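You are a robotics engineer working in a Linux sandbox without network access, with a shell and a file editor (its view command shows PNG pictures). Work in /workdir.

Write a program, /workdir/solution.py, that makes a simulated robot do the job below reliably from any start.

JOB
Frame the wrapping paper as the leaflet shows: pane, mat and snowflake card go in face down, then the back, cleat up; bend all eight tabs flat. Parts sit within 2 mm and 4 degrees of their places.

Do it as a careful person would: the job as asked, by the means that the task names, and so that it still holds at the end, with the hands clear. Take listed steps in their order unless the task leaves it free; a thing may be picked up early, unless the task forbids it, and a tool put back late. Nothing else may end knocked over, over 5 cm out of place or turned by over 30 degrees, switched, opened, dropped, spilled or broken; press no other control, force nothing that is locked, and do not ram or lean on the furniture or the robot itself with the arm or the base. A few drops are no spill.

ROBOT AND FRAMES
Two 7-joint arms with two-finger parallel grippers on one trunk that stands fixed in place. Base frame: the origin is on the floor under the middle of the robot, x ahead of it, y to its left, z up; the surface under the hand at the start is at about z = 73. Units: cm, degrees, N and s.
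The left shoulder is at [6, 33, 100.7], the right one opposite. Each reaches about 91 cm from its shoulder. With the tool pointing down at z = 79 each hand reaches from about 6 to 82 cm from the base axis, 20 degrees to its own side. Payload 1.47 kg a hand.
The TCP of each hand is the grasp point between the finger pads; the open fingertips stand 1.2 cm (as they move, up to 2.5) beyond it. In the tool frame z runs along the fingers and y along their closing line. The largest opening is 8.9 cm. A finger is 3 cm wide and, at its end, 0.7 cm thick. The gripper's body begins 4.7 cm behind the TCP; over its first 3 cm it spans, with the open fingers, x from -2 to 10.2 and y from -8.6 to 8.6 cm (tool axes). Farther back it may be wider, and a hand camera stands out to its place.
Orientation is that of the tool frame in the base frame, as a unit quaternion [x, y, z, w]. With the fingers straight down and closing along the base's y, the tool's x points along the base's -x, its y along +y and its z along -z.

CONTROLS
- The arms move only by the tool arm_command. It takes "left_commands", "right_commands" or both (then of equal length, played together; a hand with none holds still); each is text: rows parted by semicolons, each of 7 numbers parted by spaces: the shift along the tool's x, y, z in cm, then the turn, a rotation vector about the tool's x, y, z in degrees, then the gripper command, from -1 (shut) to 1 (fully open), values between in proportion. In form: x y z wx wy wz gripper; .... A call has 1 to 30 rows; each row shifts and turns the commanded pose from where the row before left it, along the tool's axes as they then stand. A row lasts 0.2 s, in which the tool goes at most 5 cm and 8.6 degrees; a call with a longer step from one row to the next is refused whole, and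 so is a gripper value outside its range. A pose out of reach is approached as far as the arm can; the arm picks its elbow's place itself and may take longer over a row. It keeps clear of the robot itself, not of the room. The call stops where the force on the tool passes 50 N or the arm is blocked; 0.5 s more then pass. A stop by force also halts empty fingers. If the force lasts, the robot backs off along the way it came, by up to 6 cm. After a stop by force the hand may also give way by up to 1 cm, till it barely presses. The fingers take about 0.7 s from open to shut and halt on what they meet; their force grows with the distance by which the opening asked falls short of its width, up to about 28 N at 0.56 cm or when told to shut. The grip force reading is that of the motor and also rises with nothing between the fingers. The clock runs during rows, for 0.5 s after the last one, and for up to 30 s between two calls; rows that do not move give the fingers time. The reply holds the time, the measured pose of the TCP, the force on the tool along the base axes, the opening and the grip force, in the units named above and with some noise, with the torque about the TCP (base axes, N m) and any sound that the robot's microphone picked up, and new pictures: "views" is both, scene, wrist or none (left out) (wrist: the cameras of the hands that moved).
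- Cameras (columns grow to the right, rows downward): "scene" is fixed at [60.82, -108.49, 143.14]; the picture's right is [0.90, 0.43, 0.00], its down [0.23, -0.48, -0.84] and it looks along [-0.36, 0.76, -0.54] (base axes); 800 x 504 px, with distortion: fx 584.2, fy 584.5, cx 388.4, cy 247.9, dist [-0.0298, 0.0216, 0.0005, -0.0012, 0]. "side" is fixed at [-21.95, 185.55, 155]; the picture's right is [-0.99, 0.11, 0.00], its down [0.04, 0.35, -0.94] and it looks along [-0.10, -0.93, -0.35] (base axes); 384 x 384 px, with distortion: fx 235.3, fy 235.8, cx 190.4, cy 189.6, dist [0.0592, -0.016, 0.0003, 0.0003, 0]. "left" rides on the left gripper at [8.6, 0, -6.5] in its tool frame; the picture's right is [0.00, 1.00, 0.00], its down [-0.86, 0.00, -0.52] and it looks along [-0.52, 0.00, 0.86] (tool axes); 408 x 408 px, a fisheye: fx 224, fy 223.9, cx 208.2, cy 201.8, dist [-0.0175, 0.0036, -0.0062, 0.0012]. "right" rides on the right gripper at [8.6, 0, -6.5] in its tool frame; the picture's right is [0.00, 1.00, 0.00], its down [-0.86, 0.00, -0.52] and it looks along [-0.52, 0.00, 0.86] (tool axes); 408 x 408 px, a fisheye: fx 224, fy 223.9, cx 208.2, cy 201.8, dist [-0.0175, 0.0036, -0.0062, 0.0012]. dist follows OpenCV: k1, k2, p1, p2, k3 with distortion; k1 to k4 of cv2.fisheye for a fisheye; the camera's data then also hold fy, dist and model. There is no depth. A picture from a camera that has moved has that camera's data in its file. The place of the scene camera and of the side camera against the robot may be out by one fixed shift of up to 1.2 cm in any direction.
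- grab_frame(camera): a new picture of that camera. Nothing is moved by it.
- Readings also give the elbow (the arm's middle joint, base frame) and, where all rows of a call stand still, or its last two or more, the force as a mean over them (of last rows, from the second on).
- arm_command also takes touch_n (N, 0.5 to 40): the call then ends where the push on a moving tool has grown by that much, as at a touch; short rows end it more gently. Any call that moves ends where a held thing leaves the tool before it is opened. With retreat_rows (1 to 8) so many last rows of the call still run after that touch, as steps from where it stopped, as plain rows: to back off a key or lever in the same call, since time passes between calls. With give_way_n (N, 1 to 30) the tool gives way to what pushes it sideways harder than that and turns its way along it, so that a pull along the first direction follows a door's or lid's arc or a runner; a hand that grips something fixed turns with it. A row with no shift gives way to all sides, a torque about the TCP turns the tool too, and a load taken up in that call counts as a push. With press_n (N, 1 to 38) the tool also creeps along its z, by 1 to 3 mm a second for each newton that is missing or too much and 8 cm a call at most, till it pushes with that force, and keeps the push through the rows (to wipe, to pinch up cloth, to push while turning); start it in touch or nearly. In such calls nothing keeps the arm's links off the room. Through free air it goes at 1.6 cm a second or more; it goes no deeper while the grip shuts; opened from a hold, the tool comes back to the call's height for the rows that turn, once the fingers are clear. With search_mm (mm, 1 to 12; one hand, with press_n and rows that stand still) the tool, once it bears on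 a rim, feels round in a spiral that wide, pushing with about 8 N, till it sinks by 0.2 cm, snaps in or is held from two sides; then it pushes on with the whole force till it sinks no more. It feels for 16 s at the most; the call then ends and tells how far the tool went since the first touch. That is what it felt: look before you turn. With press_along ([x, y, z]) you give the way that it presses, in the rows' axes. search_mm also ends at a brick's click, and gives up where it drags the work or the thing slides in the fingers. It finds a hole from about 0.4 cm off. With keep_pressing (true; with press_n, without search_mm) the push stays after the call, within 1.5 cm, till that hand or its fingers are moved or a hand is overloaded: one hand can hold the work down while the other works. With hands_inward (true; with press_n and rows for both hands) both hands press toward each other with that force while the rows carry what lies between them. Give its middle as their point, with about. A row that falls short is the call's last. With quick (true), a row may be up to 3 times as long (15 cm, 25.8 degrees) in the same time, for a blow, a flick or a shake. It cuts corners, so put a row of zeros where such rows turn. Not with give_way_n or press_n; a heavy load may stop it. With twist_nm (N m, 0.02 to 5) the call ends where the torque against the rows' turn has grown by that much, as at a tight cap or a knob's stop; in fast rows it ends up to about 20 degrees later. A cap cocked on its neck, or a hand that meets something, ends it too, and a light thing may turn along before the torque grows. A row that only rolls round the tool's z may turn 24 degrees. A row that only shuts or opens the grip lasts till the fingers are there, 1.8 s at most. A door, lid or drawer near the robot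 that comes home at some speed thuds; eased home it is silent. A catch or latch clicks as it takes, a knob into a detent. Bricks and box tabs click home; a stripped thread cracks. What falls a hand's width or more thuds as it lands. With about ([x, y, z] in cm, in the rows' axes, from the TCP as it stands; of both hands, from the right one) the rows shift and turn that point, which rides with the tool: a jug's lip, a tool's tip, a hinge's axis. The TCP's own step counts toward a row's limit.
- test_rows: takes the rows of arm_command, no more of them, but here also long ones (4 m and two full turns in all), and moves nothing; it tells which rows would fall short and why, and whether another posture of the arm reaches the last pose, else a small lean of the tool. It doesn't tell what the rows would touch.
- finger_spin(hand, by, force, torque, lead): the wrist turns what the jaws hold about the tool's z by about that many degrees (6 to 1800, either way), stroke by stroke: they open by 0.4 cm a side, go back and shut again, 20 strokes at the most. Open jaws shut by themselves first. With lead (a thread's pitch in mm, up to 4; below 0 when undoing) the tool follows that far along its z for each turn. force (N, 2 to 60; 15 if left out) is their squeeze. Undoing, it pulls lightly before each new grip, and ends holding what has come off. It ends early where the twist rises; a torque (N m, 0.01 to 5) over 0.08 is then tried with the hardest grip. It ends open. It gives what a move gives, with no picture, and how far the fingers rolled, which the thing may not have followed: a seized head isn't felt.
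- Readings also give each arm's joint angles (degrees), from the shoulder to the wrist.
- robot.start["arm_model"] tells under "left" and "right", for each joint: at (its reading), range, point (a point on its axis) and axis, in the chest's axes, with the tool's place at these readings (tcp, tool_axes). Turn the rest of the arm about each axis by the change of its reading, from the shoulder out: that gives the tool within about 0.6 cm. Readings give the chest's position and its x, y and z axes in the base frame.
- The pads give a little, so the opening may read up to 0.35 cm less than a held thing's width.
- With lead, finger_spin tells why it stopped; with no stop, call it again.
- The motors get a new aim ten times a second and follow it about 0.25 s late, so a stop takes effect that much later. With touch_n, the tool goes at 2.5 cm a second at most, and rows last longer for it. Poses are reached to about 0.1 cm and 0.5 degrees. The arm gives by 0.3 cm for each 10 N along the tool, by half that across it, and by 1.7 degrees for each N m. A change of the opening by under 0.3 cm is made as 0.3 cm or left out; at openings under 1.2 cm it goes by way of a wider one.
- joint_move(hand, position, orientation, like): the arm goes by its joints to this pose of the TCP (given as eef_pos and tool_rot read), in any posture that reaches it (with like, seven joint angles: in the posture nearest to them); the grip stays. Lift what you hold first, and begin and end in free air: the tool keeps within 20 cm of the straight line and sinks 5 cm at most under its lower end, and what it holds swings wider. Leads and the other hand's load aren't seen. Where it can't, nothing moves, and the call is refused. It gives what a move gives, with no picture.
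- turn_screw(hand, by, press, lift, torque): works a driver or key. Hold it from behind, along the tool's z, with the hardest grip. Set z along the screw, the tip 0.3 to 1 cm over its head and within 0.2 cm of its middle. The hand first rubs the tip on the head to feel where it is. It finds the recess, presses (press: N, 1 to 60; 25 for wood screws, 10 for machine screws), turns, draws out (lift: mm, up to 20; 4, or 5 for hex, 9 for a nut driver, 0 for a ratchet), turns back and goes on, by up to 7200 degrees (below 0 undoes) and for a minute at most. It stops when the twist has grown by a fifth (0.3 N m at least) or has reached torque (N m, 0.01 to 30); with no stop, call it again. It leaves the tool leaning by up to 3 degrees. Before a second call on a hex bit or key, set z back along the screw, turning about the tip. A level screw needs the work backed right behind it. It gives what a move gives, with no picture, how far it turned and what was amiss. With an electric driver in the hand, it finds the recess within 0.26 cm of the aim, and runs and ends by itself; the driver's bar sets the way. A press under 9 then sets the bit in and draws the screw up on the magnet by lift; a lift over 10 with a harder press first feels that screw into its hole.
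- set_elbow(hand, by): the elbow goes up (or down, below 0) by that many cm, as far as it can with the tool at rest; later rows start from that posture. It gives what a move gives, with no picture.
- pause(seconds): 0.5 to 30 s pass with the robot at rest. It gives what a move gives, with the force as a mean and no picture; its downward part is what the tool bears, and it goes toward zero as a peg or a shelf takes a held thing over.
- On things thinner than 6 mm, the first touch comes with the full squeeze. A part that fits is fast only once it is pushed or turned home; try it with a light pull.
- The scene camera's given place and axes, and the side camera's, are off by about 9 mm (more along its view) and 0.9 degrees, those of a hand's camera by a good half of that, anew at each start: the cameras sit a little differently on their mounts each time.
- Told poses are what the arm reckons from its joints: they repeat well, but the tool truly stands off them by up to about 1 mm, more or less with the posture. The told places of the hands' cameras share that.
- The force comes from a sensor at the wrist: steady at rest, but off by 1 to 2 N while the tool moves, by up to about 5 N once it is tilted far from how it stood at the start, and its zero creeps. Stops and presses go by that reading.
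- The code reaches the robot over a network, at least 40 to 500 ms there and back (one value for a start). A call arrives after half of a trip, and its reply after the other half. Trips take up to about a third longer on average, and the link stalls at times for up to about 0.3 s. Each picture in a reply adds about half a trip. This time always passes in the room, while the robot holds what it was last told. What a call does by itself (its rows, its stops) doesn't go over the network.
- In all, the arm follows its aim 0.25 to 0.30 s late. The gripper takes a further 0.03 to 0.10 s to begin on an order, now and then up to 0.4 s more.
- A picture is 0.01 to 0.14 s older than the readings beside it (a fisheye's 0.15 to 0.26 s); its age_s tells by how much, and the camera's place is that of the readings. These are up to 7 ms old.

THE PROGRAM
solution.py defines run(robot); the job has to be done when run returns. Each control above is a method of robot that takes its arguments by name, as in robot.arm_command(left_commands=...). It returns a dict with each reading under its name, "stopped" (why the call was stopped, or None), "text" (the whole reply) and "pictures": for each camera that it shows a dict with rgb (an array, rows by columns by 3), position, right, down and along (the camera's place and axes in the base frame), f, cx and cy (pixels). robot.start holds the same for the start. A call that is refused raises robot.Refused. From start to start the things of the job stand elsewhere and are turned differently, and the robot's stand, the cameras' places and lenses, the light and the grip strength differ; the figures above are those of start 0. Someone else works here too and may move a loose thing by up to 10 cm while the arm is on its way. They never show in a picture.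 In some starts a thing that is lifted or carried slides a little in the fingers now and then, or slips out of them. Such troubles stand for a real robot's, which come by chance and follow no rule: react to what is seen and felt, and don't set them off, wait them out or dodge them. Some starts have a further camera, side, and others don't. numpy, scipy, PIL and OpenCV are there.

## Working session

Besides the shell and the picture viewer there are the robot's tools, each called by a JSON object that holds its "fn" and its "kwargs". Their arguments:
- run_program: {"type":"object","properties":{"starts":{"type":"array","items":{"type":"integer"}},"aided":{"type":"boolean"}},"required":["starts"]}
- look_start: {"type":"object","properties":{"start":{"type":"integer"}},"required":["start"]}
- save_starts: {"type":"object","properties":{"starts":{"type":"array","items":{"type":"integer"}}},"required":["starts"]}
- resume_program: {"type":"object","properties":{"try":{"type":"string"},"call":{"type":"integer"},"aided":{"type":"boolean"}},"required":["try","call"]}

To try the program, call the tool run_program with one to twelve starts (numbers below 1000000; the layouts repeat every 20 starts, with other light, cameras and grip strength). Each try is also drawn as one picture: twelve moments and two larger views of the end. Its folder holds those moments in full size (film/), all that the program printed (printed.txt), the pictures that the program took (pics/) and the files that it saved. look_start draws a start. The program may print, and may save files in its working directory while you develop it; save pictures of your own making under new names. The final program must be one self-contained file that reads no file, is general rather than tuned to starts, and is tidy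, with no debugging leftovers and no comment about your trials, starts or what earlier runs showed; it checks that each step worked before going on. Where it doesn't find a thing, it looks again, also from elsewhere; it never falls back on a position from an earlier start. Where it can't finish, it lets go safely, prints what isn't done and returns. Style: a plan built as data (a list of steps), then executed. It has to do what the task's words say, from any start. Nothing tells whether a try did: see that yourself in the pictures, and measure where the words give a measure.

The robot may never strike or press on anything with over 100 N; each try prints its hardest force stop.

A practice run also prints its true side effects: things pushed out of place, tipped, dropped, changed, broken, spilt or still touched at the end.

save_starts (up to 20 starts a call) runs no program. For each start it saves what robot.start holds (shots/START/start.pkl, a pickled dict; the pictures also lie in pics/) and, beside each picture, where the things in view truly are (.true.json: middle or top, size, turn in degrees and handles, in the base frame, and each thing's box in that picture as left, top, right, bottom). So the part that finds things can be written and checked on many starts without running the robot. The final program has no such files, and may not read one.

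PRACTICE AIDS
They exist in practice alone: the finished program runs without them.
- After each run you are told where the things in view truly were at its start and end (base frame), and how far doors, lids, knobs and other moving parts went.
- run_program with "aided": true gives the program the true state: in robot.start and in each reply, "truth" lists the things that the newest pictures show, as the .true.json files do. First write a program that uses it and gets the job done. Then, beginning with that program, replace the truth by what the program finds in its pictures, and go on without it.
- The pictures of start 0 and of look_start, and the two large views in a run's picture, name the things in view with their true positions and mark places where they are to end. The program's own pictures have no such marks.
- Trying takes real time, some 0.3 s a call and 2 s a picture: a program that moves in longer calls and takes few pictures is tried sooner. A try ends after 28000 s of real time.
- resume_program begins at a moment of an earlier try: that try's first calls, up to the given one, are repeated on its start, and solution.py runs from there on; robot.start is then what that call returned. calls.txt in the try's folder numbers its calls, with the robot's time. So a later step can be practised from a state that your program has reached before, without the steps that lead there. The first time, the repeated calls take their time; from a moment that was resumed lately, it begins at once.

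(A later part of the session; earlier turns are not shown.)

```bash
cd /workdir/dev; ls; cat mk.sh; wc -l p*.py; cat p1_geom.py p0_const.py
```

```text
chk.py
core.py
devhook.py
e1.py
e2.py
e3.py
e4.py
e5.py
e6.py
e7.py
e8.py
fit0.py
kin.py
lg.sh
lib0.py
mk.sh
mont.py
p0_const.py
p1_geom.py
p2_eyes.py
p3_arm.py
p4_job.py
spy.py
t1.py
t2.py
t3.py
t4.py
t5.py
t6.py
#!/bin/sh
cd /workdir/dev
python3 - "$@" <<'P'
import sys
g=open('p1_geom.py').read(); k=g.index('\n\n# ---------------------------------------------------------------- poses')
s=g[:k]+open('p0_const.py').read()+g[k:]+''.join(open(f).read() for f in ('p2_eyes.py','p3_arm.py','p4_job.py'))
open('core.py','w').write(s)
if 'final' not in sys.argv: s+=open('spy.py').read()+''.join(open(f).read() for f in sys.argv[1:])+open('devhook.py').read()
open('../solution.py','w').write(s)
P
   34 p0_const.py
   67 p1_geom.py
  204 p2_eyes.py
  122 p3_arm.py
  280 p4_job.py
  707 total
"""Frame the wrapping paper: pane, mat and card face down, then the back, then the eight tabs.

Units are cm, degrees and N. A pose is a 4 x 4 matrix in the base frame.
The picture frame's own axes: origin in the middle of its rim, x away from the robot, z up.
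A part's own axes are parallel to those once it lies in the frame, with the origin in its middle.
"""
from dataclasses import dataclass

import cv2
import numpy as np
from scipy.ndimage import gaussian_filter1d, map_coordinates
from scipy.optimize import least_squares
from scipy.spatial.transform import Rotation


class Failed(Exception):
    """A step did not do what it should."""


# ---------------------------------------------------------------- poses

def shift(x=0.0, y=0.0, z=0.0):
    pose = np.eye(4)
    pose[:3, 3] = x, y, z
    return pose


def turn(x=0.0, y=0.0, z=0.0):
    """The pose that turns by a rotation vector."""
    pose = np.eye(4)
    pose[:3, :3] = cv2.Rodrigues(np.radians([x, y, z], dtype=float))[0]
    return pose


def nudge(six):
    return shift(*six[:3]) @ turn(*six[3:])


def inv(pose):
    return np.linalg.inv(pose)


def apply(pose, points):
    return np.asarray(points, float) @ pose[:3, :3].T + pose[:3, 3]


def rotvec(pose):
    return Rotation.from_matrix(pose[:3, :3]).as_rotvec(degrees=True)


def heading(pose):
    """How far a pose is turned about the vertical, told by its y axis."""
    return np.degrees(np.arctan2(-pose[0, 1], pose[1, 1]))


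def at(point, orientation):
    pose = orientation.copy()
    pose[:3, 3] = point
    return pose


def apart(a, b):
    """Distance and angle between two poses."""
    return np.linalg.norm(a[:3, 3] - b[:3, 3]), np.linalg.norm(rotvec(inv(a) @ b))


DOWN = turn(y=180)


# ---------------------------------------------------------------- the robot and the kit

FULL_OPENING = 8.9
FINGERTIP = 2.45                    # the shut fingers end this far beyond the TCP
CAMERA = np.array([8.6, 0, -6.5])   # a hand's camera in its tool frame
POSTURE = (17, -32, -14, 130, -8, 81, -84)
FAINTEST_EDGE = 0.03

RIM_HEIGHT = 76.0                   # a first guess only
RIM_INSIDE, RIM_MIDDLE, RIM_OUTSIDE, FRAME_DEPTH = 7.3, 7.9, 8.5, 2.25
TAB_PIVOT, TAB_OFFSET = 7.36, 3.6
HALF, WINDOW = 7.2, 4.9             # half widths of every part and of the mat's window
SLOT_FLOOR, SLOT_LEAN = -1.75, 7.3
CLEAT_WIDTH, CLEAT_HEIGHT = 1.6, 1.4

UP = np.array([0.0, 0, 1])
SIDES = np.array([[1.0, 0, 0], [0, 1, 0], [-1, 0, 0], [0, -1, 0]])   # far, left, near, right


@dataclass(frozen=True)
class Part:
    name: str
    thickness: float
    seat: float   # height of its face in the frame, from the rim
    face: str     # the looks that set its two sides off from their surroundings
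    back: str


PANE = Part("pane", 0.25, -1.25, "green", "green")
MAT = Part("mat", 0.3, -1.0, "green", "white")
CARD = Part("card", 0.3, -0.7, "red", "red")
BACK = Part("back", 0.3, -0.4, "dark", "dark")
```

```bash
cd /workdir/dev; cat p2_eyes.py
```

```text
# ---------------------------------------------------------------- pictures

class Picture:
    """A picture from a hand's fisheye camera. What the hand itself covers is left out."""

    def __init__(self, shot, mount, opening):
        self.lens = shot
        self.told = shift(*shot["position"])
        self.told[:3, :3] = np.transpose([shot["right"], shot["down"], shot["along"]])
        self.camera = self.told @ nudge(mount)
        rgb = shot["rgb"].astype(np.float32)
        rows, columns = np.indices(rgb.shape[:2])
        rows, columns = rows - shot["cy"], columns - shot["cx"]
        fingers = (rows > 40) & (np.abs(columns) > 10 * opening - 18)
        rgb[fingers | (rows > 135) | (np.hypot(rows, columns) > 222)] = np.nan
        light = rgb / np.nanmedian(rgb, axis=(0, 1))
        green = np.log((rgb[..., 1] + 10) / (rgb[..., 0] + 10))
        self.looks = {"white": light[..., 2] / 2 + light[..., 1] / 4, "dark": -light[..., 1], "green": 3 * green, "red": -green}

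    def pixels(self, points, camera=None):
        ray = apply(inv(self.camera if camera is None else camera), points)
        radius = np.maximum(np.hypot(ray[..., 0], ray[..., 1]), 1e-9)
        angle = np.arctan2(radius, ray[..., 2])
        bent = angle * np.polyval([*self.lens["dist"][::-1], 1], angle ** 2) / radius
        return ray[..., :2] * bent[..., None] * [self.lens["f"], self.lens["fy"]] + [self.lens["cx"], self.lens["cy"]]

    def values(self, look, pixels):
        return map_coordinates(self.looks[look], [pixels[..., 1], pixels[..., 0]], order=1, cval=np.nan)

    def seen_from(self, pose):
        """Where the camera is in a thing's own axes."""
        return apply(inv(pose), self.camera[:3, 3])


@dataclass
class Outline:
    """Points on a thing's edges in its own axes. A look is stronger just behind each point than ahead of it."""
    points: np.ndarray
    ahead: np.ndarray
    sides: np.ndarray

    def __getitem__(self, chosen):
        return Outline(self.points[chosen], self.ahead[chosen], self.sides[chosen])

    def __add__(self, other):
        return Outline(*(np.concatenate([a, b]) for a, b in zip(vars(self).values(), vars(other).values())))


def square(half, z=0.0, outward=1.0, spacing=0.25, sides=(0, 1, 2, 3), numbered_from=0):
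    along = np.arange(-half + 0.4, half - 0.39, spacing)
    normals = SIDES[np.repeat(sides, len(along)).astype(int)]
    points = half * normals + np.tile(along - along.mean(), len(sides))[:, None] * np.cross(UP, normals) + z * UP
    return Outline(points, outward * normals, np.repeat(sides, len(along)).astype(int) + numbered_from)


def search(picture, look, outline, poses, reach, band=0.5):
    """Shift each pose by up to reach along x and y. Returns the one whose weakest side shows best, and how well."""
    offsets = np.array([(x, y, 0) for x in np.arange(-reach[0], reach[0] + 0.1, band)
                        for y in np.arange(-reach[1], reach[1] + 0.1, band)])
    best, best_score = None, -np.inf
    for pose in poses:
        behind, ahead = (picture.values(look, picture.pixels(
            offsets[:, None] + apply(pose, outline.points + way * band * outline.ahead))) for way in (-1, 1))
        steps = np.nan_to_num(np.clip(behind - ahead, -0.4, 0.4))
        by_side = np.array([steps[:, outline.sides == side].mean(axis=1) for side in set(outline.sides)])
        scores = by_side.min(axis=0) + by_side.mean(axis=0)
        if scores.max() > best_score:
            best, best_score = shift(*offsets[scores.argmax()]) @ pose, scores.max()
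    return best, best_score


class Trace:
    """Where a picture shows an outline, sought within some pixels of where a pose puts it."""

    def __init__(self, picture, look, outline, pose, within):
        points = apply(pose, outline.points)
        pixels = picture.pixels(points)
        along, ahead = (picture.pixels(points + 0.01 * way @ pose[:3, :3].T) - pixels
                        for way in (np.cross(UP, outline.ahead), outline.ahead))
        across = along[:, ::-1] * [1, -1] / np.linalg.norm(along, axis=1)[:, None]
        across *= np.sign(np.sum(across * ahead, axis=1))[:, None]
        steps = np.arange(-within - 2.5, within + 2.6, 0.125)
        profiles = picture.values(look, pixels[:, None] + steps[:, None] * across[:, None])
        visible = ~np.isnan(profiles).any(axis=1)
        falls = -gaussian_filter1d(np.nan_to_num(profiles), 5, axis=1, order=1)[:, 20:-20] / 0.125
        peaks = falls.argmax(axis=1)
        found = visible & (falls.max(axis=1) > FAINTEST_EDGE) & (peaks > 0) & (peaks < falls.shape[1] - 1)
        self.picture, self.sought, self.outline = picture, outline[visible], outline[found]
        self.across = across[found]
        self.pixels = (pixels + steps[20:-20][peaks][:, None] * across)[found]

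    def misses(self, pose, camera=None):
        """How many pixels the shown edge lies ahead of each point."""
        expected = self.picture.pixels(apply(pose, self.outline.points), camera)
        return np.sum((self.pixels - expected) * self.across, axis=1)

    def support(self, pose, tolerance=1.0):
        """For each side, the share of its points that lie on a shown edge, and their number."""
        close = np.bincount(self.outline.sides[np.abs(self.misses(pose)) < tolerance], minlength=4)
        return close / np.maximum(np.bincount(self.sought.sides, minlength=4), 1), close


def fit(picture, look, outline, pose, freedom, within=(6, 3, 2)):
    """Bring an outline onto the picture. freedom: how far the pose may be off, along and about its own axes."""
    change, freedom = np.zeros(6), np.array(freedom, float)
    for pixels in within:
        trace = Trace(picture, look, outline, pose @ nudge(change * freedom), pixels)
        change = least_squares(lambda c: np.r_[trace.misses(pose @ nudge(c * freedom)), c], change,
                               loss="cauchy", f_scale=pixels / 4).x
    return pose @ nudge(change * freedom), trace


# ---------------------------------------------------------------- finding things

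FLAT = (1.5, 1.5, 0, 0, 0, 5)


def flat_poses(pose, turns):
    return [pose @ turn(z=angle) for angle in turns]


def rim_outline(picture, frame, empty=False, cover=None):
    """The edges of the rim that stand out from where the camera is and that a held part does not hide."""
    outline = square(RIM_OUTSIDE)
    if empty:
        inner = square(RIM_INSIDE, outward=-1)
        outline += inner[np.abs(np.abs(inner.points[:, :2]).min(axis=1) - TAB_OFFSET) > 1.1]
    outline = outline[SIDES[outline.sides] @ picture.seen_from(frame) < RIM_OUTSIDE - 0.3]
    if cover is not None:
        eye, points = picture.seen_from(cover), apply(inv(cover) @ frame, outline.points)
        crossing = eye + (points - eye) * (eye[2] / (eye[2] - points[:, 2]))[:, None]
        outline = outline[np.abs(crossing[:, :2]).max(axis=1) > HALF + 0.35]
    return outline


def search_frame(picture, around, reach, cover=None):
    turns = range(-32, 33, 4) if reach > 3 else (-3, 0, 3)
    marks = square(RIM_OUTSIDE, spacing=2) if reach > 3 else rim_outline(picture, around, cover=cover)[::3]
    frame, score = search(picture, "white", marks, flat_poses(around, turns), (reach, reach))
    return frame if score > 0.25 else None


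def fit_frame(picture, frame, cover=None):
    frame, trace = fit(picture, "white", rim_outline(picture, frame, cover=cover), frame, FLAT)
    shares, counts = trace.support(frame)
    shown = (shares > 0.6) & (counts >= 4)
    return frame if shown.sum() >= 3 else None


def find_standing(picture, part, around, reach):
    """A sheet in its slot, by its top and its two upright edges."""
    marks = square(HALF, spacing=1.8, sides=(1, 2, 3))
    if part is PANE:
        marks += square(5.9, outward=3.8, spacing=1.8, sides=(1, 2, 3), numbered_from=4)
    if part is MAT:
        marks += square(WINDOW, outward=-1, spacing=1.8, sides=(1, 2, 3), numbered_from=4)
    poses = [at(around[:3, 3], turn(z=angle) @ around) for angle in (-12, -6, 0, 6, 12)]
    pose, score = search(picture, part.face, marks, poses, reach)
    if score < 0.15:
        return None
    outline = square(HALF, -part.thickness / 2, sides=(1, 3)) + square(HALF, -part.thickness / 4, sides=(2,))
    pose, trace = fit(picture, part.face, outline, pose, (0.02, 1.5, 1.5, 6, 0.3, 0.1))
    return pose if min(trace.support(pose, 1.5)[0][1:]) > 0.4 else None


def find_held(picture, part, expected, sides):
    """A part in the fingers, which may have slid in its own plane."""
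    marks = square(HALF, part.thickness / 2, spacing=1.2, sides=sides)
    marks = marks[~np.isnan(picture.values(part.back, picture.pixels(apply(expected, marks.points))))]
    pose, score = search(picture, part.back, marks, flat_poses(expected, range(-15, 16, 3)), (2, 2), 0.4)
    pose = pose @ shift(z=-apply(inv(expected), pose[:3, 3])[2])
    pose, trace = fit(picture, part.back, square(HALF, part.thickness / 2, sides=sides), pose,
                      (1, 1, 0.05, 0.5, 0.5, 5))
    return pose if min(trace.support(pose)[0][list(sides)]) > 0.4 else None


def find_back(picture, around, reach):
    """The back lying cleat up. Its y axis runs along the cleat."""
    pose, score = search(picture, BACK.back, square(HALF, spacing=2), flat_poses(around, range(0, 90, 5)), reach, 0.7)
    if score < 0.3:
        return None
    pose, trace = fit(picture, BACK.back, square(HALF, BACK.thickness / 2), pose, FLAT)
    if np.sort(trace.support(pose, 1.5)[0])[1] < 0.5:
        return None
    ends = np.array([(0, y, CLEAT_HEIGHT) for y in (-2, -1.6, 1.6, 2)])
    darkness = {angle: np.mean(picture.values(BACK.back, picture.pixels(apply(pose @ turn(z=angle), ends))))
                for angle in (0, 90)}
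    return pose @ turn(z=min(darkness, key=darkness.get)) if abs(darkness[0] - darkness[90]) > 0.15 else None


def solve_mounts(views, frame, height_known):
    """The frame, and the error of each camera's mount, that explain all views: (hand, told camera, frame as seen)."""
    def unpack(x):
        return frame @ shift(x[0], x[1], 0 if height_known else x[2]) @ turn(z=x[3]), x[4:].reshape(2, 6)

    def misses(x):
        pose, mounts = unpack(x)
        errors = [inv(pose) @ camera @ nudge(mounts[hand]) @ inv(camera) @ seen for hand, camera, seen in views]
        return np.array([[*error[:3, 3], *rotvec(error) * 0.7] for error in errors])

    x = least_squares(lambda x: np.r_[misses(x).ravel(), 0.15 * x[4:]], np.zeros(16)).x
    return *unpack(x), np.abs(misses(x)).max()
```

```bash
cd /workdir/dev; cat p3_arm.py p4_job.py
```

```text
# ---------------------------------------------------------------- arms

class Arm:
    """One arm. Rows are steps from the commanded pose, so that pose is tracked here as `aim`."""

    def __init__(self, robot, side):
        self.robot, self.side = robot, side
        self.out = 1 if side == "left" else -1
        self.mount = np.zeros(6)
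        self.reading = robot.start
        self.aim = self.pose
        self.grip = float(np.clip(2 * self.opening / FULL_OPENING - 1, -1, 1))
        self.errors = []
        self.held = None

    @property
    def pose(self):
        pose = shift(*self.reading[self.side + "_eef_pos"])
        pose[:3, :3] = Rotation.from_quat(self.reading[self.side + "_tool_rot"]).as_matrix()
        return pose

    @property
    def opening(self):
        return self.reading[self.side + "_gripper_width"]

    @property
    def force(self):
        return np.array(self.reading[self.side + "_force"])

    def upright(self, swing=90.0, lean=0.0):
        """Fingers down, the camera swung from the robot's side inward, the fingers leaning toward it."""
        return turn(z=self.out * swing) @ turn(y=lean) @ DOWN

    def send(self, rows, **options):
        text = "; ".join(" ".join(f"{v:.4f}" for v in (*row, self.grip)) for row in rows)
        self.reading = self.robot.arm_command(**{self.side + "_commands": text}, **options)
        return self.reading["stopped"]

    def rows_through(self, poses, step, swing):
        rows, start = [], self.aim
        for goal in poses:
            way, spin = goal[:3, 3] - start[:3, 3], rotvec(inv(start) @ goal)
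            n = int(max(1, np.ceil(np.linalg.norm(way) / step), np.ceil(np.linalg.norm(spin) / swing)))
            for i in range(n):
                rows.append((*((start @ turn(*spin * i / n))[:3, :3].T @ way / n), *spin / n))
            start = goal
        return rows

    def move(self, *poses, step=4.0, swing=7.0, **options):
        """Go through the poses in straight lines. Returns why the arm stopped early, or None."""
        rows = self.rows_through(poses, step, swing)
        stopped = None
        for i in range(0, len(rows), 30):
            stopped = self.send(rows[i:i + 30], **options)
            if stopped:
                break
        distance, angle = apart(self.pose, poses[-1])
        if stopped or distance > 0.7 or angle > 3:
            self.resync()
            return stopped or "out of reach"
        self.aim = poses[-1]
        return None

    def resync(self):
        self.aim, self.errors = self.pose, []

    def go(self, *poses, **options):
        """A move through free air, which has to arrive."""
        stopped = self.move(*poses, **options)
        if stopped:
            raise Failed(f"the {self.side} arm did not arrive: {stopped}")
        self.errors = self.errors[-5:] + [self.pose[:3, 3] - self.aim[:3, 3]]
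        drift = np.mean(self.errors, axis=0) * len(self.errors) / (len(self.errors) + 0.5)
        self.aim = shift(*drift) @ self.aim
        self.errors = [error - drift for error in self.errors]

    def fingers(self, opening):
        self.grip = float(np.clip(2 * opening / FULL_OPENING - 1, -1, 1))
        self.send([(0,) * 6] * 3)

    def settle(self, pose):
        """Go to a pose by way of a small turn, since a slight correction alone would be left out."""
        self.go(at(pose[:3, 3] + 0.3 * UP, turn(z=1.5) @ pose), step=2.5, swing=5)
        self.go(pose)

    def feel(self, pose, within, force=3):
        """Come down onto something that is expected at a pose. Returns how much higher it was met."""
        self.go(shift(z=within + 2) @ pose)
        if self.move(shift(z=-within) @ pose, step=0.2, touch_n=force) in (None, "out of reach"):
            raise Failed(f"the {self.side} hand felt nothing")
        return self.pose[2, 3] - pose[2, 3]

    def rise(self, height):
        if self.aim[2, 3] < height - 0.5:
            self.go(shift(z=height - self.aim[2, 3]) @ self.aim)

    def park(self):
        """Wait beside the work, with the elbow up and room in every joint."""
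        pose = at([38, self.out * 34, 106], self.upright())
        if np.abs(np.subtract(self.reading[self.side + "_joint angles"], POSTURE)).max() < 8:
            return self.go(pose)
        self.rise(97)
        if apart(self.aim, pose)[0] > 10 and apart(self.aim, pose)[1] < 60:
            self.move(pose)
        self.reading = self.robot.joint_move(
            hand=self.side, position=pose[:3, 3].tolist(),
            orientation=Rotation.from_matrix(pose[:3, :3]).as_quat().tolist(), like=list(POSTURE))
        self.resync()

    def camera_at(self, point, orientation):
        """The tool's pose that puts the hand's camera at a point."""
        return at(point, orientation) @ shift(*-CAMERA)

    def placing(self, pose):
        """The tool's pose that puts the held part at a pose."""
        return pose @ inv(self.held)

    def picture(self):
        self.robot.pause(seconds=0.6)
        return Picture(self.robot.grab_frame(camera=self.side)["pictures"][self.side], self.mount, self.opening)


# ---------------------------------------------------------------- the job

class Job:
    def __init__(self, robot):
        self.robot = robot
        self.left, self.right = self.arms = Arm(robot, "left"), Arm(robot, "right")
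        self.frame = None

    def other(self, arm):
        return self.right if arm is self.left else self.left

    def nearer(self, pose):
        return self.left if apply(inv(self.frame), pose[:3, 3])[1] > 0 else self.right

    def view(self, arm, point, swing=90, lean=15):
        """A picture from a point given in the frame's axes, its y counted toward the arm's own side."""
        arm.go(arm.camera_at(apply(self.frame, np.multiply(point, [1, arm.out, 1])), arm.upright(swing, lean)))
        return arm.picture()

    # -------- the frame

    def survey(self, arm):
        for x, y in ((48, 8), (60, 0), (42, 22)):
            arm.go(arm.camera_at([x, arm.out * y, 114], arm.upright(90, 15)))
            frame = search_frame(arm.picture(), shift(x, arm.out * y, RIM_HEIGHT), 24)
            if frame is not None:
                return frame
        raise Failed("the frame is nowhere in sight")

    def locate_frame(self, arm):
        """Look down on the frame, following it if it has been moved. Returns the last picture."""
        for _ in range(4):
            picture = self.view(arm, OVERHEAD)
            for reach in (2, 14):
                found = search_frame(picture, self.frame, reach)
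                found = found if found is None else fit_frame(picture, found)
                if found is not None:
                    break
            if found is None:
                self.frame = at([*self.survey(arm)[:2, 3], self.frame[2, 3]], self.frame)
                continue
            moved, self.frame = apart(found, self.frame)[0], found
            if moved < 2:
                return picture
        raise Failed("the frame could not be made out")

    def calibrate(self):
        """Find the frame, and from several views of it how each hand's camera truly sits."""
        for arm in self.arms:
            arm.rise(103)
        for arm in self.arms:
            arm.park()
        self.frame = self.survey(self.left)
        views = []
        for hand, arm in enumerate(self.arms):
            for point, swing, lean in CALIBRATION_VIEWS:
                picture = self.view(arm, point, swing, lean)
                pose = search_frame(picture, self.frame, 3)
                if pose is None:
                    raise Failed("the frame is not where it was seen")
                pose = fit(picture, "white", rim_outline(picture, pose, empty=True), pose, (1, 1, 1, 1, 1, 3))[0]
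                views.append((hand, picture.camera, pose))
            if arm is self.left:
                arm.park()
        self.frame, _, miss = solve_mounts(views, self.frame, height_known=False)
        if miss > 0.6:
            raise Failed("the views of the frame disagree")
        self.right.fingers(0)
        rim = self.frame @ shift(-RIM_MIDDLE, 0, FINGERTIP) @ self.right.upright()
        self.frame = shift(z=self.right.feel(rim, 0.8)) @ self.frame
        self.right.rise(90)
        self.right.fingers(FULL_OPENING)
        self.right.park()
        self.frame, (self.left.mount, self.right.mount), _ = solve_mounts(views, self.frame, height_known=True)

    # -------- pane, mat and card

    def locate_standing(self, part):
        upright = shift(z=SLOT_FLOOR + HALF) @ turn(y=90 + SLOT_LEAN)
        for arm in self.arms[::-1] if part is CARD else self.arms:
            pose = None
            for x in (-16, -6):
                picture = self.view(arm, (x, 22, 31))
                pose = find_standing(picture, part, self.frame @ shift(2, arm.out * 23) @ upright, (17, 11))
                if pose is not None:
                    arm.go(arm.camera_at(pose[:3, 3] + [-11, -arm.out, 24], arm.upright(90, 15)))
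                    pose = find_standing(arm.picture(), part, pose, (2, 2))
                if pose is not None:
                    return arm, pose
            arm.park()
        raise Failed(f"the {part.name} is not in a slot")

    def take_sheet(self, part):
        arm, pose = self.locate_standing(part)
        pivot = shift(*apply(pose, [HALF - 1, 0, 0])[:2], self.frame[2, 3] + SLOT_FLOOR + 1) @ turn(z=heading(pose))
        arm.held = inv(shift(-HALF - 0.5) @ turn(y=-90) @ arm.upright())

        way_out = [arm.placing(pivot @ turn(y=pitch) @ shift(1 - HALF - height))
                   for height, pitch in ((0, 94), (1.2, 92.5), (2.5, 90), (4, 87))]
        arm.fingers(7)
        arm.go(way_out[-1])
        if arm.move(*way_out[-2::-1], step=0.5, touch_n=4):
            arm.go(way_out[-1])
            raise Failed(f"the fingers met something above the {part.name}")
        arm.fingers(0)
        arm.go(*way_out[1:], step=0.7)
        if abs(arm.opening - part.thickness) > 0.15:
            raise Failed(f"the {part.name} is not in the fingers")
        return arm

    def sloping(self, part, x, z, y=0.0, roll=0.0, pitch=22):
        """A sheet's pose over the frame, given by the middle of its lowest edge."""
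        return self.frame @ shift(x, y, z) @ turn(x=roll) @ turn(y=pitch) @ shift(-HALF, 0, part.thickness / 2)

    def measure_held(self, arm, picture, part, sides):
        """Take the held part and the frame from one picture. Returns whether both were seen."""
        pose = find_held(picture, part, arm.aim @ arm.held, sides)
        if pose is None:
            raise Failed(f"the {part.name} is not seen in the fingers")
        arm.held = inv(arm.aim) @ pose
        frame = search_frame(picture, self.frame, 1.5, cover=pose)
        frame = frame if frame is None else fit_frame(picture, frame, cover=pose)
        if frame is not None:
            self.frame = frame
        return frame is not None

    def lay_sheet(self, part):
        arm = self.take_sheet(part)
        watcher = self.other(arm)
        arm.go(arm.placing(self.sloping(part, 0, 4, arm.out * 10, pitch=60)), arm.placing(self.sloping(part, 2.5, 3.5)),
               step=2.5, swing=5)
        self.measure_held(arm, self.view(watcher, OVERHEAD), part, (0, 1, 3))
        for _ in range(4):
            arm.settle(arm.placing(self.sloping(part, 4, 2.2)))
            self.measure_held(arm, watcher.picture(), part, (0, 1, 3))
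            if abs(heading(inv(self.frame) @ arm.aim @ arm.held)) < 0.25:
                break
        way = [self.sloping(part, 6.6, 1.8), self.sloping(part, 6.8, 0.3)]
        arm.go(*map(arm.placing, way), step=1)
        arm.move(arm.placing(self.sloping(part, 7.0, part.seat + 0.15)), step=0.3, touch_n=4)
        edge = apply(arm.aim @ arm.held, [-HALF, 0, -1.5])
        arm.fingers(3)
        watcher.park()
        axes = at(edge, self.frame)
        way = [axes @ shift(-0.01 * k, 0, -0.015 * k) @ turn(y=k) @ inv(axes) @ arm.aim for k in (7, 14, 21, 28)]
        arm.go(*way)
        arm.go(shift(*-2.2 * self.frame[:3, 0] + 0.25 * UP) @ arm.aim, step=0.2)
        arm.held = None
        arm.rise(92)
        self.check_seated(arm, part)
        arm.park()

    def check_seated(self, arm, part):
        self.locate_frame(arm)

    # -------- the back

    def locate_back(self):
        flat = shift(z=-FRAME_DEPTH + BACK.thickness / 2)
        for arm in self.arms[::-1]:
            for point in ((-6, 22, 32), (-10, 32, 32), (4, 28, 32)):
                picture = self.view(arm, point)
                pose = find_back(picture, at(picture.camera[:3, 3] * [1, 1, 0] + self.frame[2, 3] * UP, flat) @ flat, (18, 18))
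                if pose is not None:
                    return arm, pose
            arm.park()
        raise Failed("the back is nowhere in sight")

    def take_back(self):
        arm, pose = self.locate_back()
        arm.fingers(6)
        for _ in range(3):
            if not 20 <= (90 + arm.out * heading(pose)) % 360 < 200:
                pose = pose @ turn(z=180)
            arm.held = inv(shift(z=BACK.thickness / 2 + 0.3 + FINGERTIP) @ arm.upright())
            arm.go(arm.placing(pose @ shift(0, arm.out * 2, 14)))
            seen = find_back(arm.picture(), pose, (12, 12))
            if seen is None:
                raise Failed("the back is no longer where it was")
            seen = min(seen, seen @ turn(z=180), key=lambda p: apart(p, pose)[1])
            moved, pose = apart(seen, pose)[0], seen
            if moved < 1:
                break
        arm.go(arm.placing(pose @ shift(z=2.5)))
        if arm.move(arm.placing(pose), step=0.5, touch_n=4):
            raise Failed("the fingers met something above the back")
        arm.fingers(0)
        arm.go(arm.placing(pose @ shift(z=8)), step=1.5)
        if abs(arm.opening - CLEAT_WIDTH) > 0.35:
            raise Failed("the cleat is not in the fingers")
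        return arm

    def lay_back(self):
        arm = self.take_back()
        for i in range(5):
            arm.settle(arm.placing(self.frame @ shift(0, arm.out * 2.5, 3.5)))
            self.measure_held(arm, arm.picture(), BACK, (1, 0, 2) if arm is self.right else (3, 0, 2))
            if i and abs(heading(inv(self.frame) @ arm.aim @ arm.held)) < 0.25:
                break
        seat = self.frame @ shift(z=BACK.seat + BACK.thickness / 2)
        arm.go(arm.placing(seat @ shift(z=2.2)), step=1)
        arm.move(arm.placing(seat @ shift(z=-0.5)), step=0.2, touch_n=4)
        print("back height", (inv(seat) @ arm.pose @ arm.held)[2, 3])
        arm.fingers(5)
        arm.held = None
        arm.rise(90)
        self.check_seated(arm, BACK)
        arm.park()

    # -------- the tabs

    def hold_frame(self, arm):
        """Press on the middle of the rim on the arm's own side, and keep pressing."""
        self.locate_frame(arm)
        arm.fingers(0)
        lean = turn(x=-arm.out * 25) @ arm.upright(180)
        spot = self.frame @ shift(0, arm.out * RIM_MIDDLE) @ lean @ shift(0, -0.7 * arm.out * np.sign(lean[1, 1]), -FINGERTIP)
        arm.go(shift(z=12) @ spot)
        print("hold height", arm.feel(spot, 0.8))
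        arm.send([(0,) * 6] * 10, press_n=28, press_along=(lean[:3, :3].T @ -UP).tolist(), keep_pressing=True)

    def bend_tabs(self, side):
        arm = self.left if side == "left" else self.right
        holder = self.other(arm)
        self.hold_frame(holder)
        arm.fingers(0)
        tool = arm.upright(180, 15) @ shift(TIP_EDGE, 0, -FINGERTIP)

        def tip(x, y, z):
            return self.frame @ shift(x, arm.out * y, z) @ tool

        arm.go(tip(-5, 18, 24), tip(-6, 2, 12))
        frame = fit_frame(arm.picture(), self.frame)
        self.frame = self.frame if frame is None else frame
        level = arm.feel(tip(-3, 5, 0), 0.8) + 0.1
        print("level", level)
        arm.go(tip(-3, 5, 2.5))
        tabs = [((TAB_PIVOT, TAB_OFFSET), (1, 0), 1.0), ((TAB_OFFSET - 0.15, TAB_PIVOT), (0, 1), 1.4),
                ((-TAB_OFFSET - 0.15, TAB_PIVOT), (0, 1), 1.4), ((-TAB_PIVOT, TAB_OFFSET), (-1, 0), 3.4)]
        for pivot, outward, run_up in tabs:
            start, end = (np.array(pivot) + way * np.array(outward) for way in (run_up, -0.85))
            arm.go(tip(*start, level + 2.5))
            arm.go(tip(*start, level + 0.5), step=0.6)
            arm.move(tip(*end, level + 0.4), step=0.2)
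            arm.move(tip(*end, level - 1.2), step=0.15, touch_n=12)
            print("tab height", arm.pose[2, 3] - tip(0, 0, level)[2, 3])
            arm.go(tip(*end, level + 2.5), step=1)
        arm.go(tip(-6, 2, 12))
        arm.picture()
        arm.go(tip(-5, 18, 24))
        arm.park()
        holder.resync()
        holder.move(shift(z=8) @ holder.aim, step=1.5)
        holder.resync()
        holder.fingers(FULL_OPENING)
        self.locate_frame(holder)
        holder.park()


TIP_EDGE = 1.1
OVERHEAD = (2, 1, 26)
CALIBRATION_VIEWS = (((-5, 2, 25), 25, 0), ((0, 14, 28), 90, 35), ((-2, 0, 24), 180, 28), ((-8, -2, 26), 150, 10), (OVERHEAD, 90, 15))

PLAN = [
    ("find the frame", Job.calibrate),
    ("lay in the pane", Job.lay_sheet, PANE),
    ("lay in the mat", Job.lay_sheet, MAT),
    ("lay in the card", Job.lay_sheet, CARD),
    ("lay in the back", Job.lay_back),
    ("bend the right tabs", Job.bend_tabs, "right"),
    ("bend the left tabs", Job.bend_tabs, "left"),
]


def run(robot):
    job = Job(robot)
    for name, action, *arguments in PLAN:
        action(job, *arguments)
```

```bash
cd /workdir/dev; cat spy.py devhook.py lg.sh mont.py; cat t6.py; ls ../runs
```

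```text
# ======== dev only
import pickle as _pk, time as _tm
class Spy:
    def __init__(s, robot):
        s._r = robot; s.start = robot.start; s.Refused = robot.Refused; s.log = []; s.last = robot.start; s.tag = ''; s.f = open('moves.txt', 'w'); s.n = 0
        s.known = {}
    def _truth(s, rep):
        for t in rep.get('truth') or []: s.known[t['name']] = t
    def __getattr__(s, name):
        def call(**kw):
            s.n += 1
            try: rep = getattr(s._r, name)(**kw)
            except s._r.Refused as e:
                s.f.write(f'{s.n} {name} REFUSED {e}\n'); s.f.flush(); raise
            s._truth(rep)
            if name == 'grab_frame':
                d = dict(rep['pictures'][kw['camera']]); d.update(tag=s.tag, cam=kw['camera'], truth=rep.get('truth'), n=s.n, read={k: v for k, v in s.last.items() if k not in ('pictures', 'text', 'arm_model', 'truth')})
                s.log.append(d); s.f.write(f"{s.n} PIC {len(s.log)-1} {kw['camera']} {s.tag}\n")
            elif name != 'test_rows':
                s.last = rep
                hs = [h for h in ('left', 'right') if h+'_commands' in kw or kw.get('hand') == h] or ['left', 'right']
                for h in hs: s.f.write(f"{s.n} t{rep['time']} {name[:5]} {h[0]} {rep[h+'_eef_pos']} F{rep[h+'_force']} w{rep[h+'_gripper_width']} q{[int(v) for v in rep[h+'_joint angles']]} {(rep['stopped'] or '')[:90]} {' '.join(l for l in rep['text'].splitlines() if 'sound' in l or 'short' in l or 'heard' in l)[:200]}\n")
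            s.f.flush()
            return rep
        return call
    def save(s): _pk.dump(s.log, open('shots.pkl', 'wb'))

# ---- dev hooks
import traceback as _tb, sys as _sys
_run = run
_NAMES = dict(pane='clear pane', mat='green window mat', card='snowflake paper card', back='cleated frame back', frame='white picture frame')
def _rel(spy, name, pose):
    if pose is None: return 'NONE'
    t = spy.known.get(_NAMES[name])
    s = f'{pose[:3,3].round(2).tolist()} h{heading(pose):.2f}'
    return s + (f" true {t['centre']} y{t.get('yaw')} t{t.get('tilt')}" if t else '')
def run(robot):
    spy = Spy(robot); spy._truth(robot.start); g = globals()
    def note(s): spy.f.write('  # ' + s + '\n'); spy.f.flush()
    def wrap(fn, name):
        real = g[fn]
        def w(*a, **k):
            t0 = _tm.time(); r = real(*a, **k)
            n = name or a[1].name
            spy.log[-1].setdefault('calls', []).append((fn, [getattr(x, 'name', x) for x in a[1:]], k, r, a[0].camera))
            spy.log[-1]['tag'] = spy.log[-1]['tag'] + ' ' + fn[:8]
            note(f'{fn} {n} {_rel(spy, n, r)} {_tm.time()-t0:.1f}s'); return r
        g[fn] = w
    for fn, name in (('search_frame', 'frame'), ('fit_frame', 'frame'), ('find_standing', None), ('find_held', None), ('find_back', 'back')): wrap(fn, name)
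    real = solve_mounts
    def sm(*a, **k):
        r = real(*a, **k); note(f'mounts {_rel(spy, "frame", r[0])} {r[1].round(2).tolist()} miss {r[2]:.2f}'); return r
    g['solve_mounts'] = sm
    def pr(*a): note('PRINT ' + ' '.join(f'{x:.2f}' if isinstance(x, float) else str(x) for x in a))
    g['print'] = pr
    try: _run(spy)
    except Exception: note('EXC ' + _tb.format_exc()); _sys.stdout.write(_tb.format_exc()[-400:])
    finally: spy.save()
#!/bin/sh
# lg.sh RUNGLOB : notes and stops only
for d in /workdir/runs/$1*; do echo "== $d"; grep -E '^  #|stopped|REFUSED|Error|Failed' $d/moves.txt | grep -v search_frame | grep -vE "^[0-9]+ t[0-9.]+ pause" | sed -E 's/ q\[[^]]*\]//; s/ [0-9.]+s$//; s/^  # //; s/; the commanded.*//' | cut -c1-${2:-130}; done
import sys,pickle,glob
from PIL import Image, ImageDraw
def mont(ims,out,cols=2,scale=2):
    ims=[im.resize((int(im.width*scale),int(im.height*scale)),Image.LANCZOS) for im in ims]
    w=max(i.width for i in ims);h=max(i.height for i in ims)
    W=Image.new('RGB',(w*cols,h*((len(ims)+cols-1)//cols)))
    for k,im in enumerate(ims): W.paste(im,((k%cols)*w,(k//cols)*h))
    W.save(out)
if __name__=='__main__':
    run=glob.glob(f'/workdir/runs/{sys.argv[1]}*')[0]
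    L=pickle.load(open(run+'/shots.pkl','rb'))
    idx=[int(i) for i in sys.argv[2].split(',')] if sys.argv[2]!='all' else range(len(L))
    ims=[]
    for i in idx:
        im=Image.fromarray(L[i]['rgb']); ImageDraw.Draw(im).text((2,2),f"{i} {L[i]['tag']}",fill=(255,255,0)); ims.append(im)
    mont(ims,'/workdir/v/m.png',int(sys.argv[3]),float(sys.argv[4]))
from kin import *
from core import *
import sys
LAY={6:(42.4,2),3:(47.4,-8),4:(47.4,2),14:None,0:(52.4,-3),9:(57.4,12),11:(62.4,7),15:(57.4,-8)}
import json
def frame(st): return [t for c in ('scene','left','right') for t in json.load(open(f'../shots/{st}/pics/000_{c}.true.json'))['things'] if 'picture frame' in t['name']][0]['centre'][:2]
FR=sorted({tuple(frame(s)) for s in range(20)})
def run(side,Fxy,dx,way,like):
    o=1 if side=='left' else -1; F=shift(*Fxy,76.15); up=lambda s=90,l=0: turn(z=o*s)@turn(y=l)@DOWN
    G=shift(-14.9)@turn(y=-90)@up(); P=lambda x,y,z,p: F@shift(x,o*y,z)@turn(y=p)@G
    h=at([38,o*34,106],up()); q=step(side,step(side,like,h,like=like,n=60),h,n=10); w=[99,99,99]; lo,hi=M[side]['range'].T
    put=way[-1][3]; N=apply(F,[7-14.4*np.cos(np.radians(put)),0,14.4*np.sin(np.radians(put))-1])
    for g in [P(dx-.8,23,3,87),P(dx-.8,23,-1.7,94),P(dx-.8,23,2.3,87)]+[P(*v) for v in way]+[P(7,0,-1,put),P(7,0,-1,put)]:
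        T=fk(side,q)[0]; r=rotvec(inv(T)@g); n=int(max(2,apart(T,g)[0]/2,apart(T,g)[1]/4))
        for t in np.linspace(0,1,n+1)[1:]:
            q=step(side,q,at(T[:3,3]+t*(g[:3,3]-T[:3,3]),T@turn(*r*t))); w=np.minimum(w,[min((q-lo).min(),(hi-q).min()),q[5],99])
    E,Pt,A=fk(side,q)
    return w,q,Pt
if __name__=='__main__':
  print(FR)
  for like in ([17,-32,-14,130,-8,81,-84],[-103,59,134,127,-39,100,-49]):
    for way in ([(0,10,4,60),(2.5,0,3.5,22)],[(3,0,4,85),(4,0,3.5,22)],[(5,-3,4,85),(5,-3,4,50),(5,0,3.5,28)]):
      print(like,way)
      for side,dx,f in (('left',-7.1,(42.4,2)),('left',-7.1,(47.4,2)),('left',-7.1,(47.4,12)),('right',9.9,(47.4,-8)),('right',9.9,(42.4,-3))):
        w,q,Pt=run(side,f,dx,way,like); print('  ',side,f,w[:2].round(),q.round().astype(int),'elbow',Pt[3].round(),'wrist',Pt[5].round())
002_start7
003_start0
004_start0
005_start0
006_start0
007_start0
008_start0
009_start0
010_start0
011_start11
011_start15
011_start3
011_start6
011_start9
012_start20
012_start26
012_start31
013_start20
013_start31
014_start0
015_start20
015_start31
016_start31
017_start21
017_start22
017_start23
017_start24
017_start25
017_start26
```

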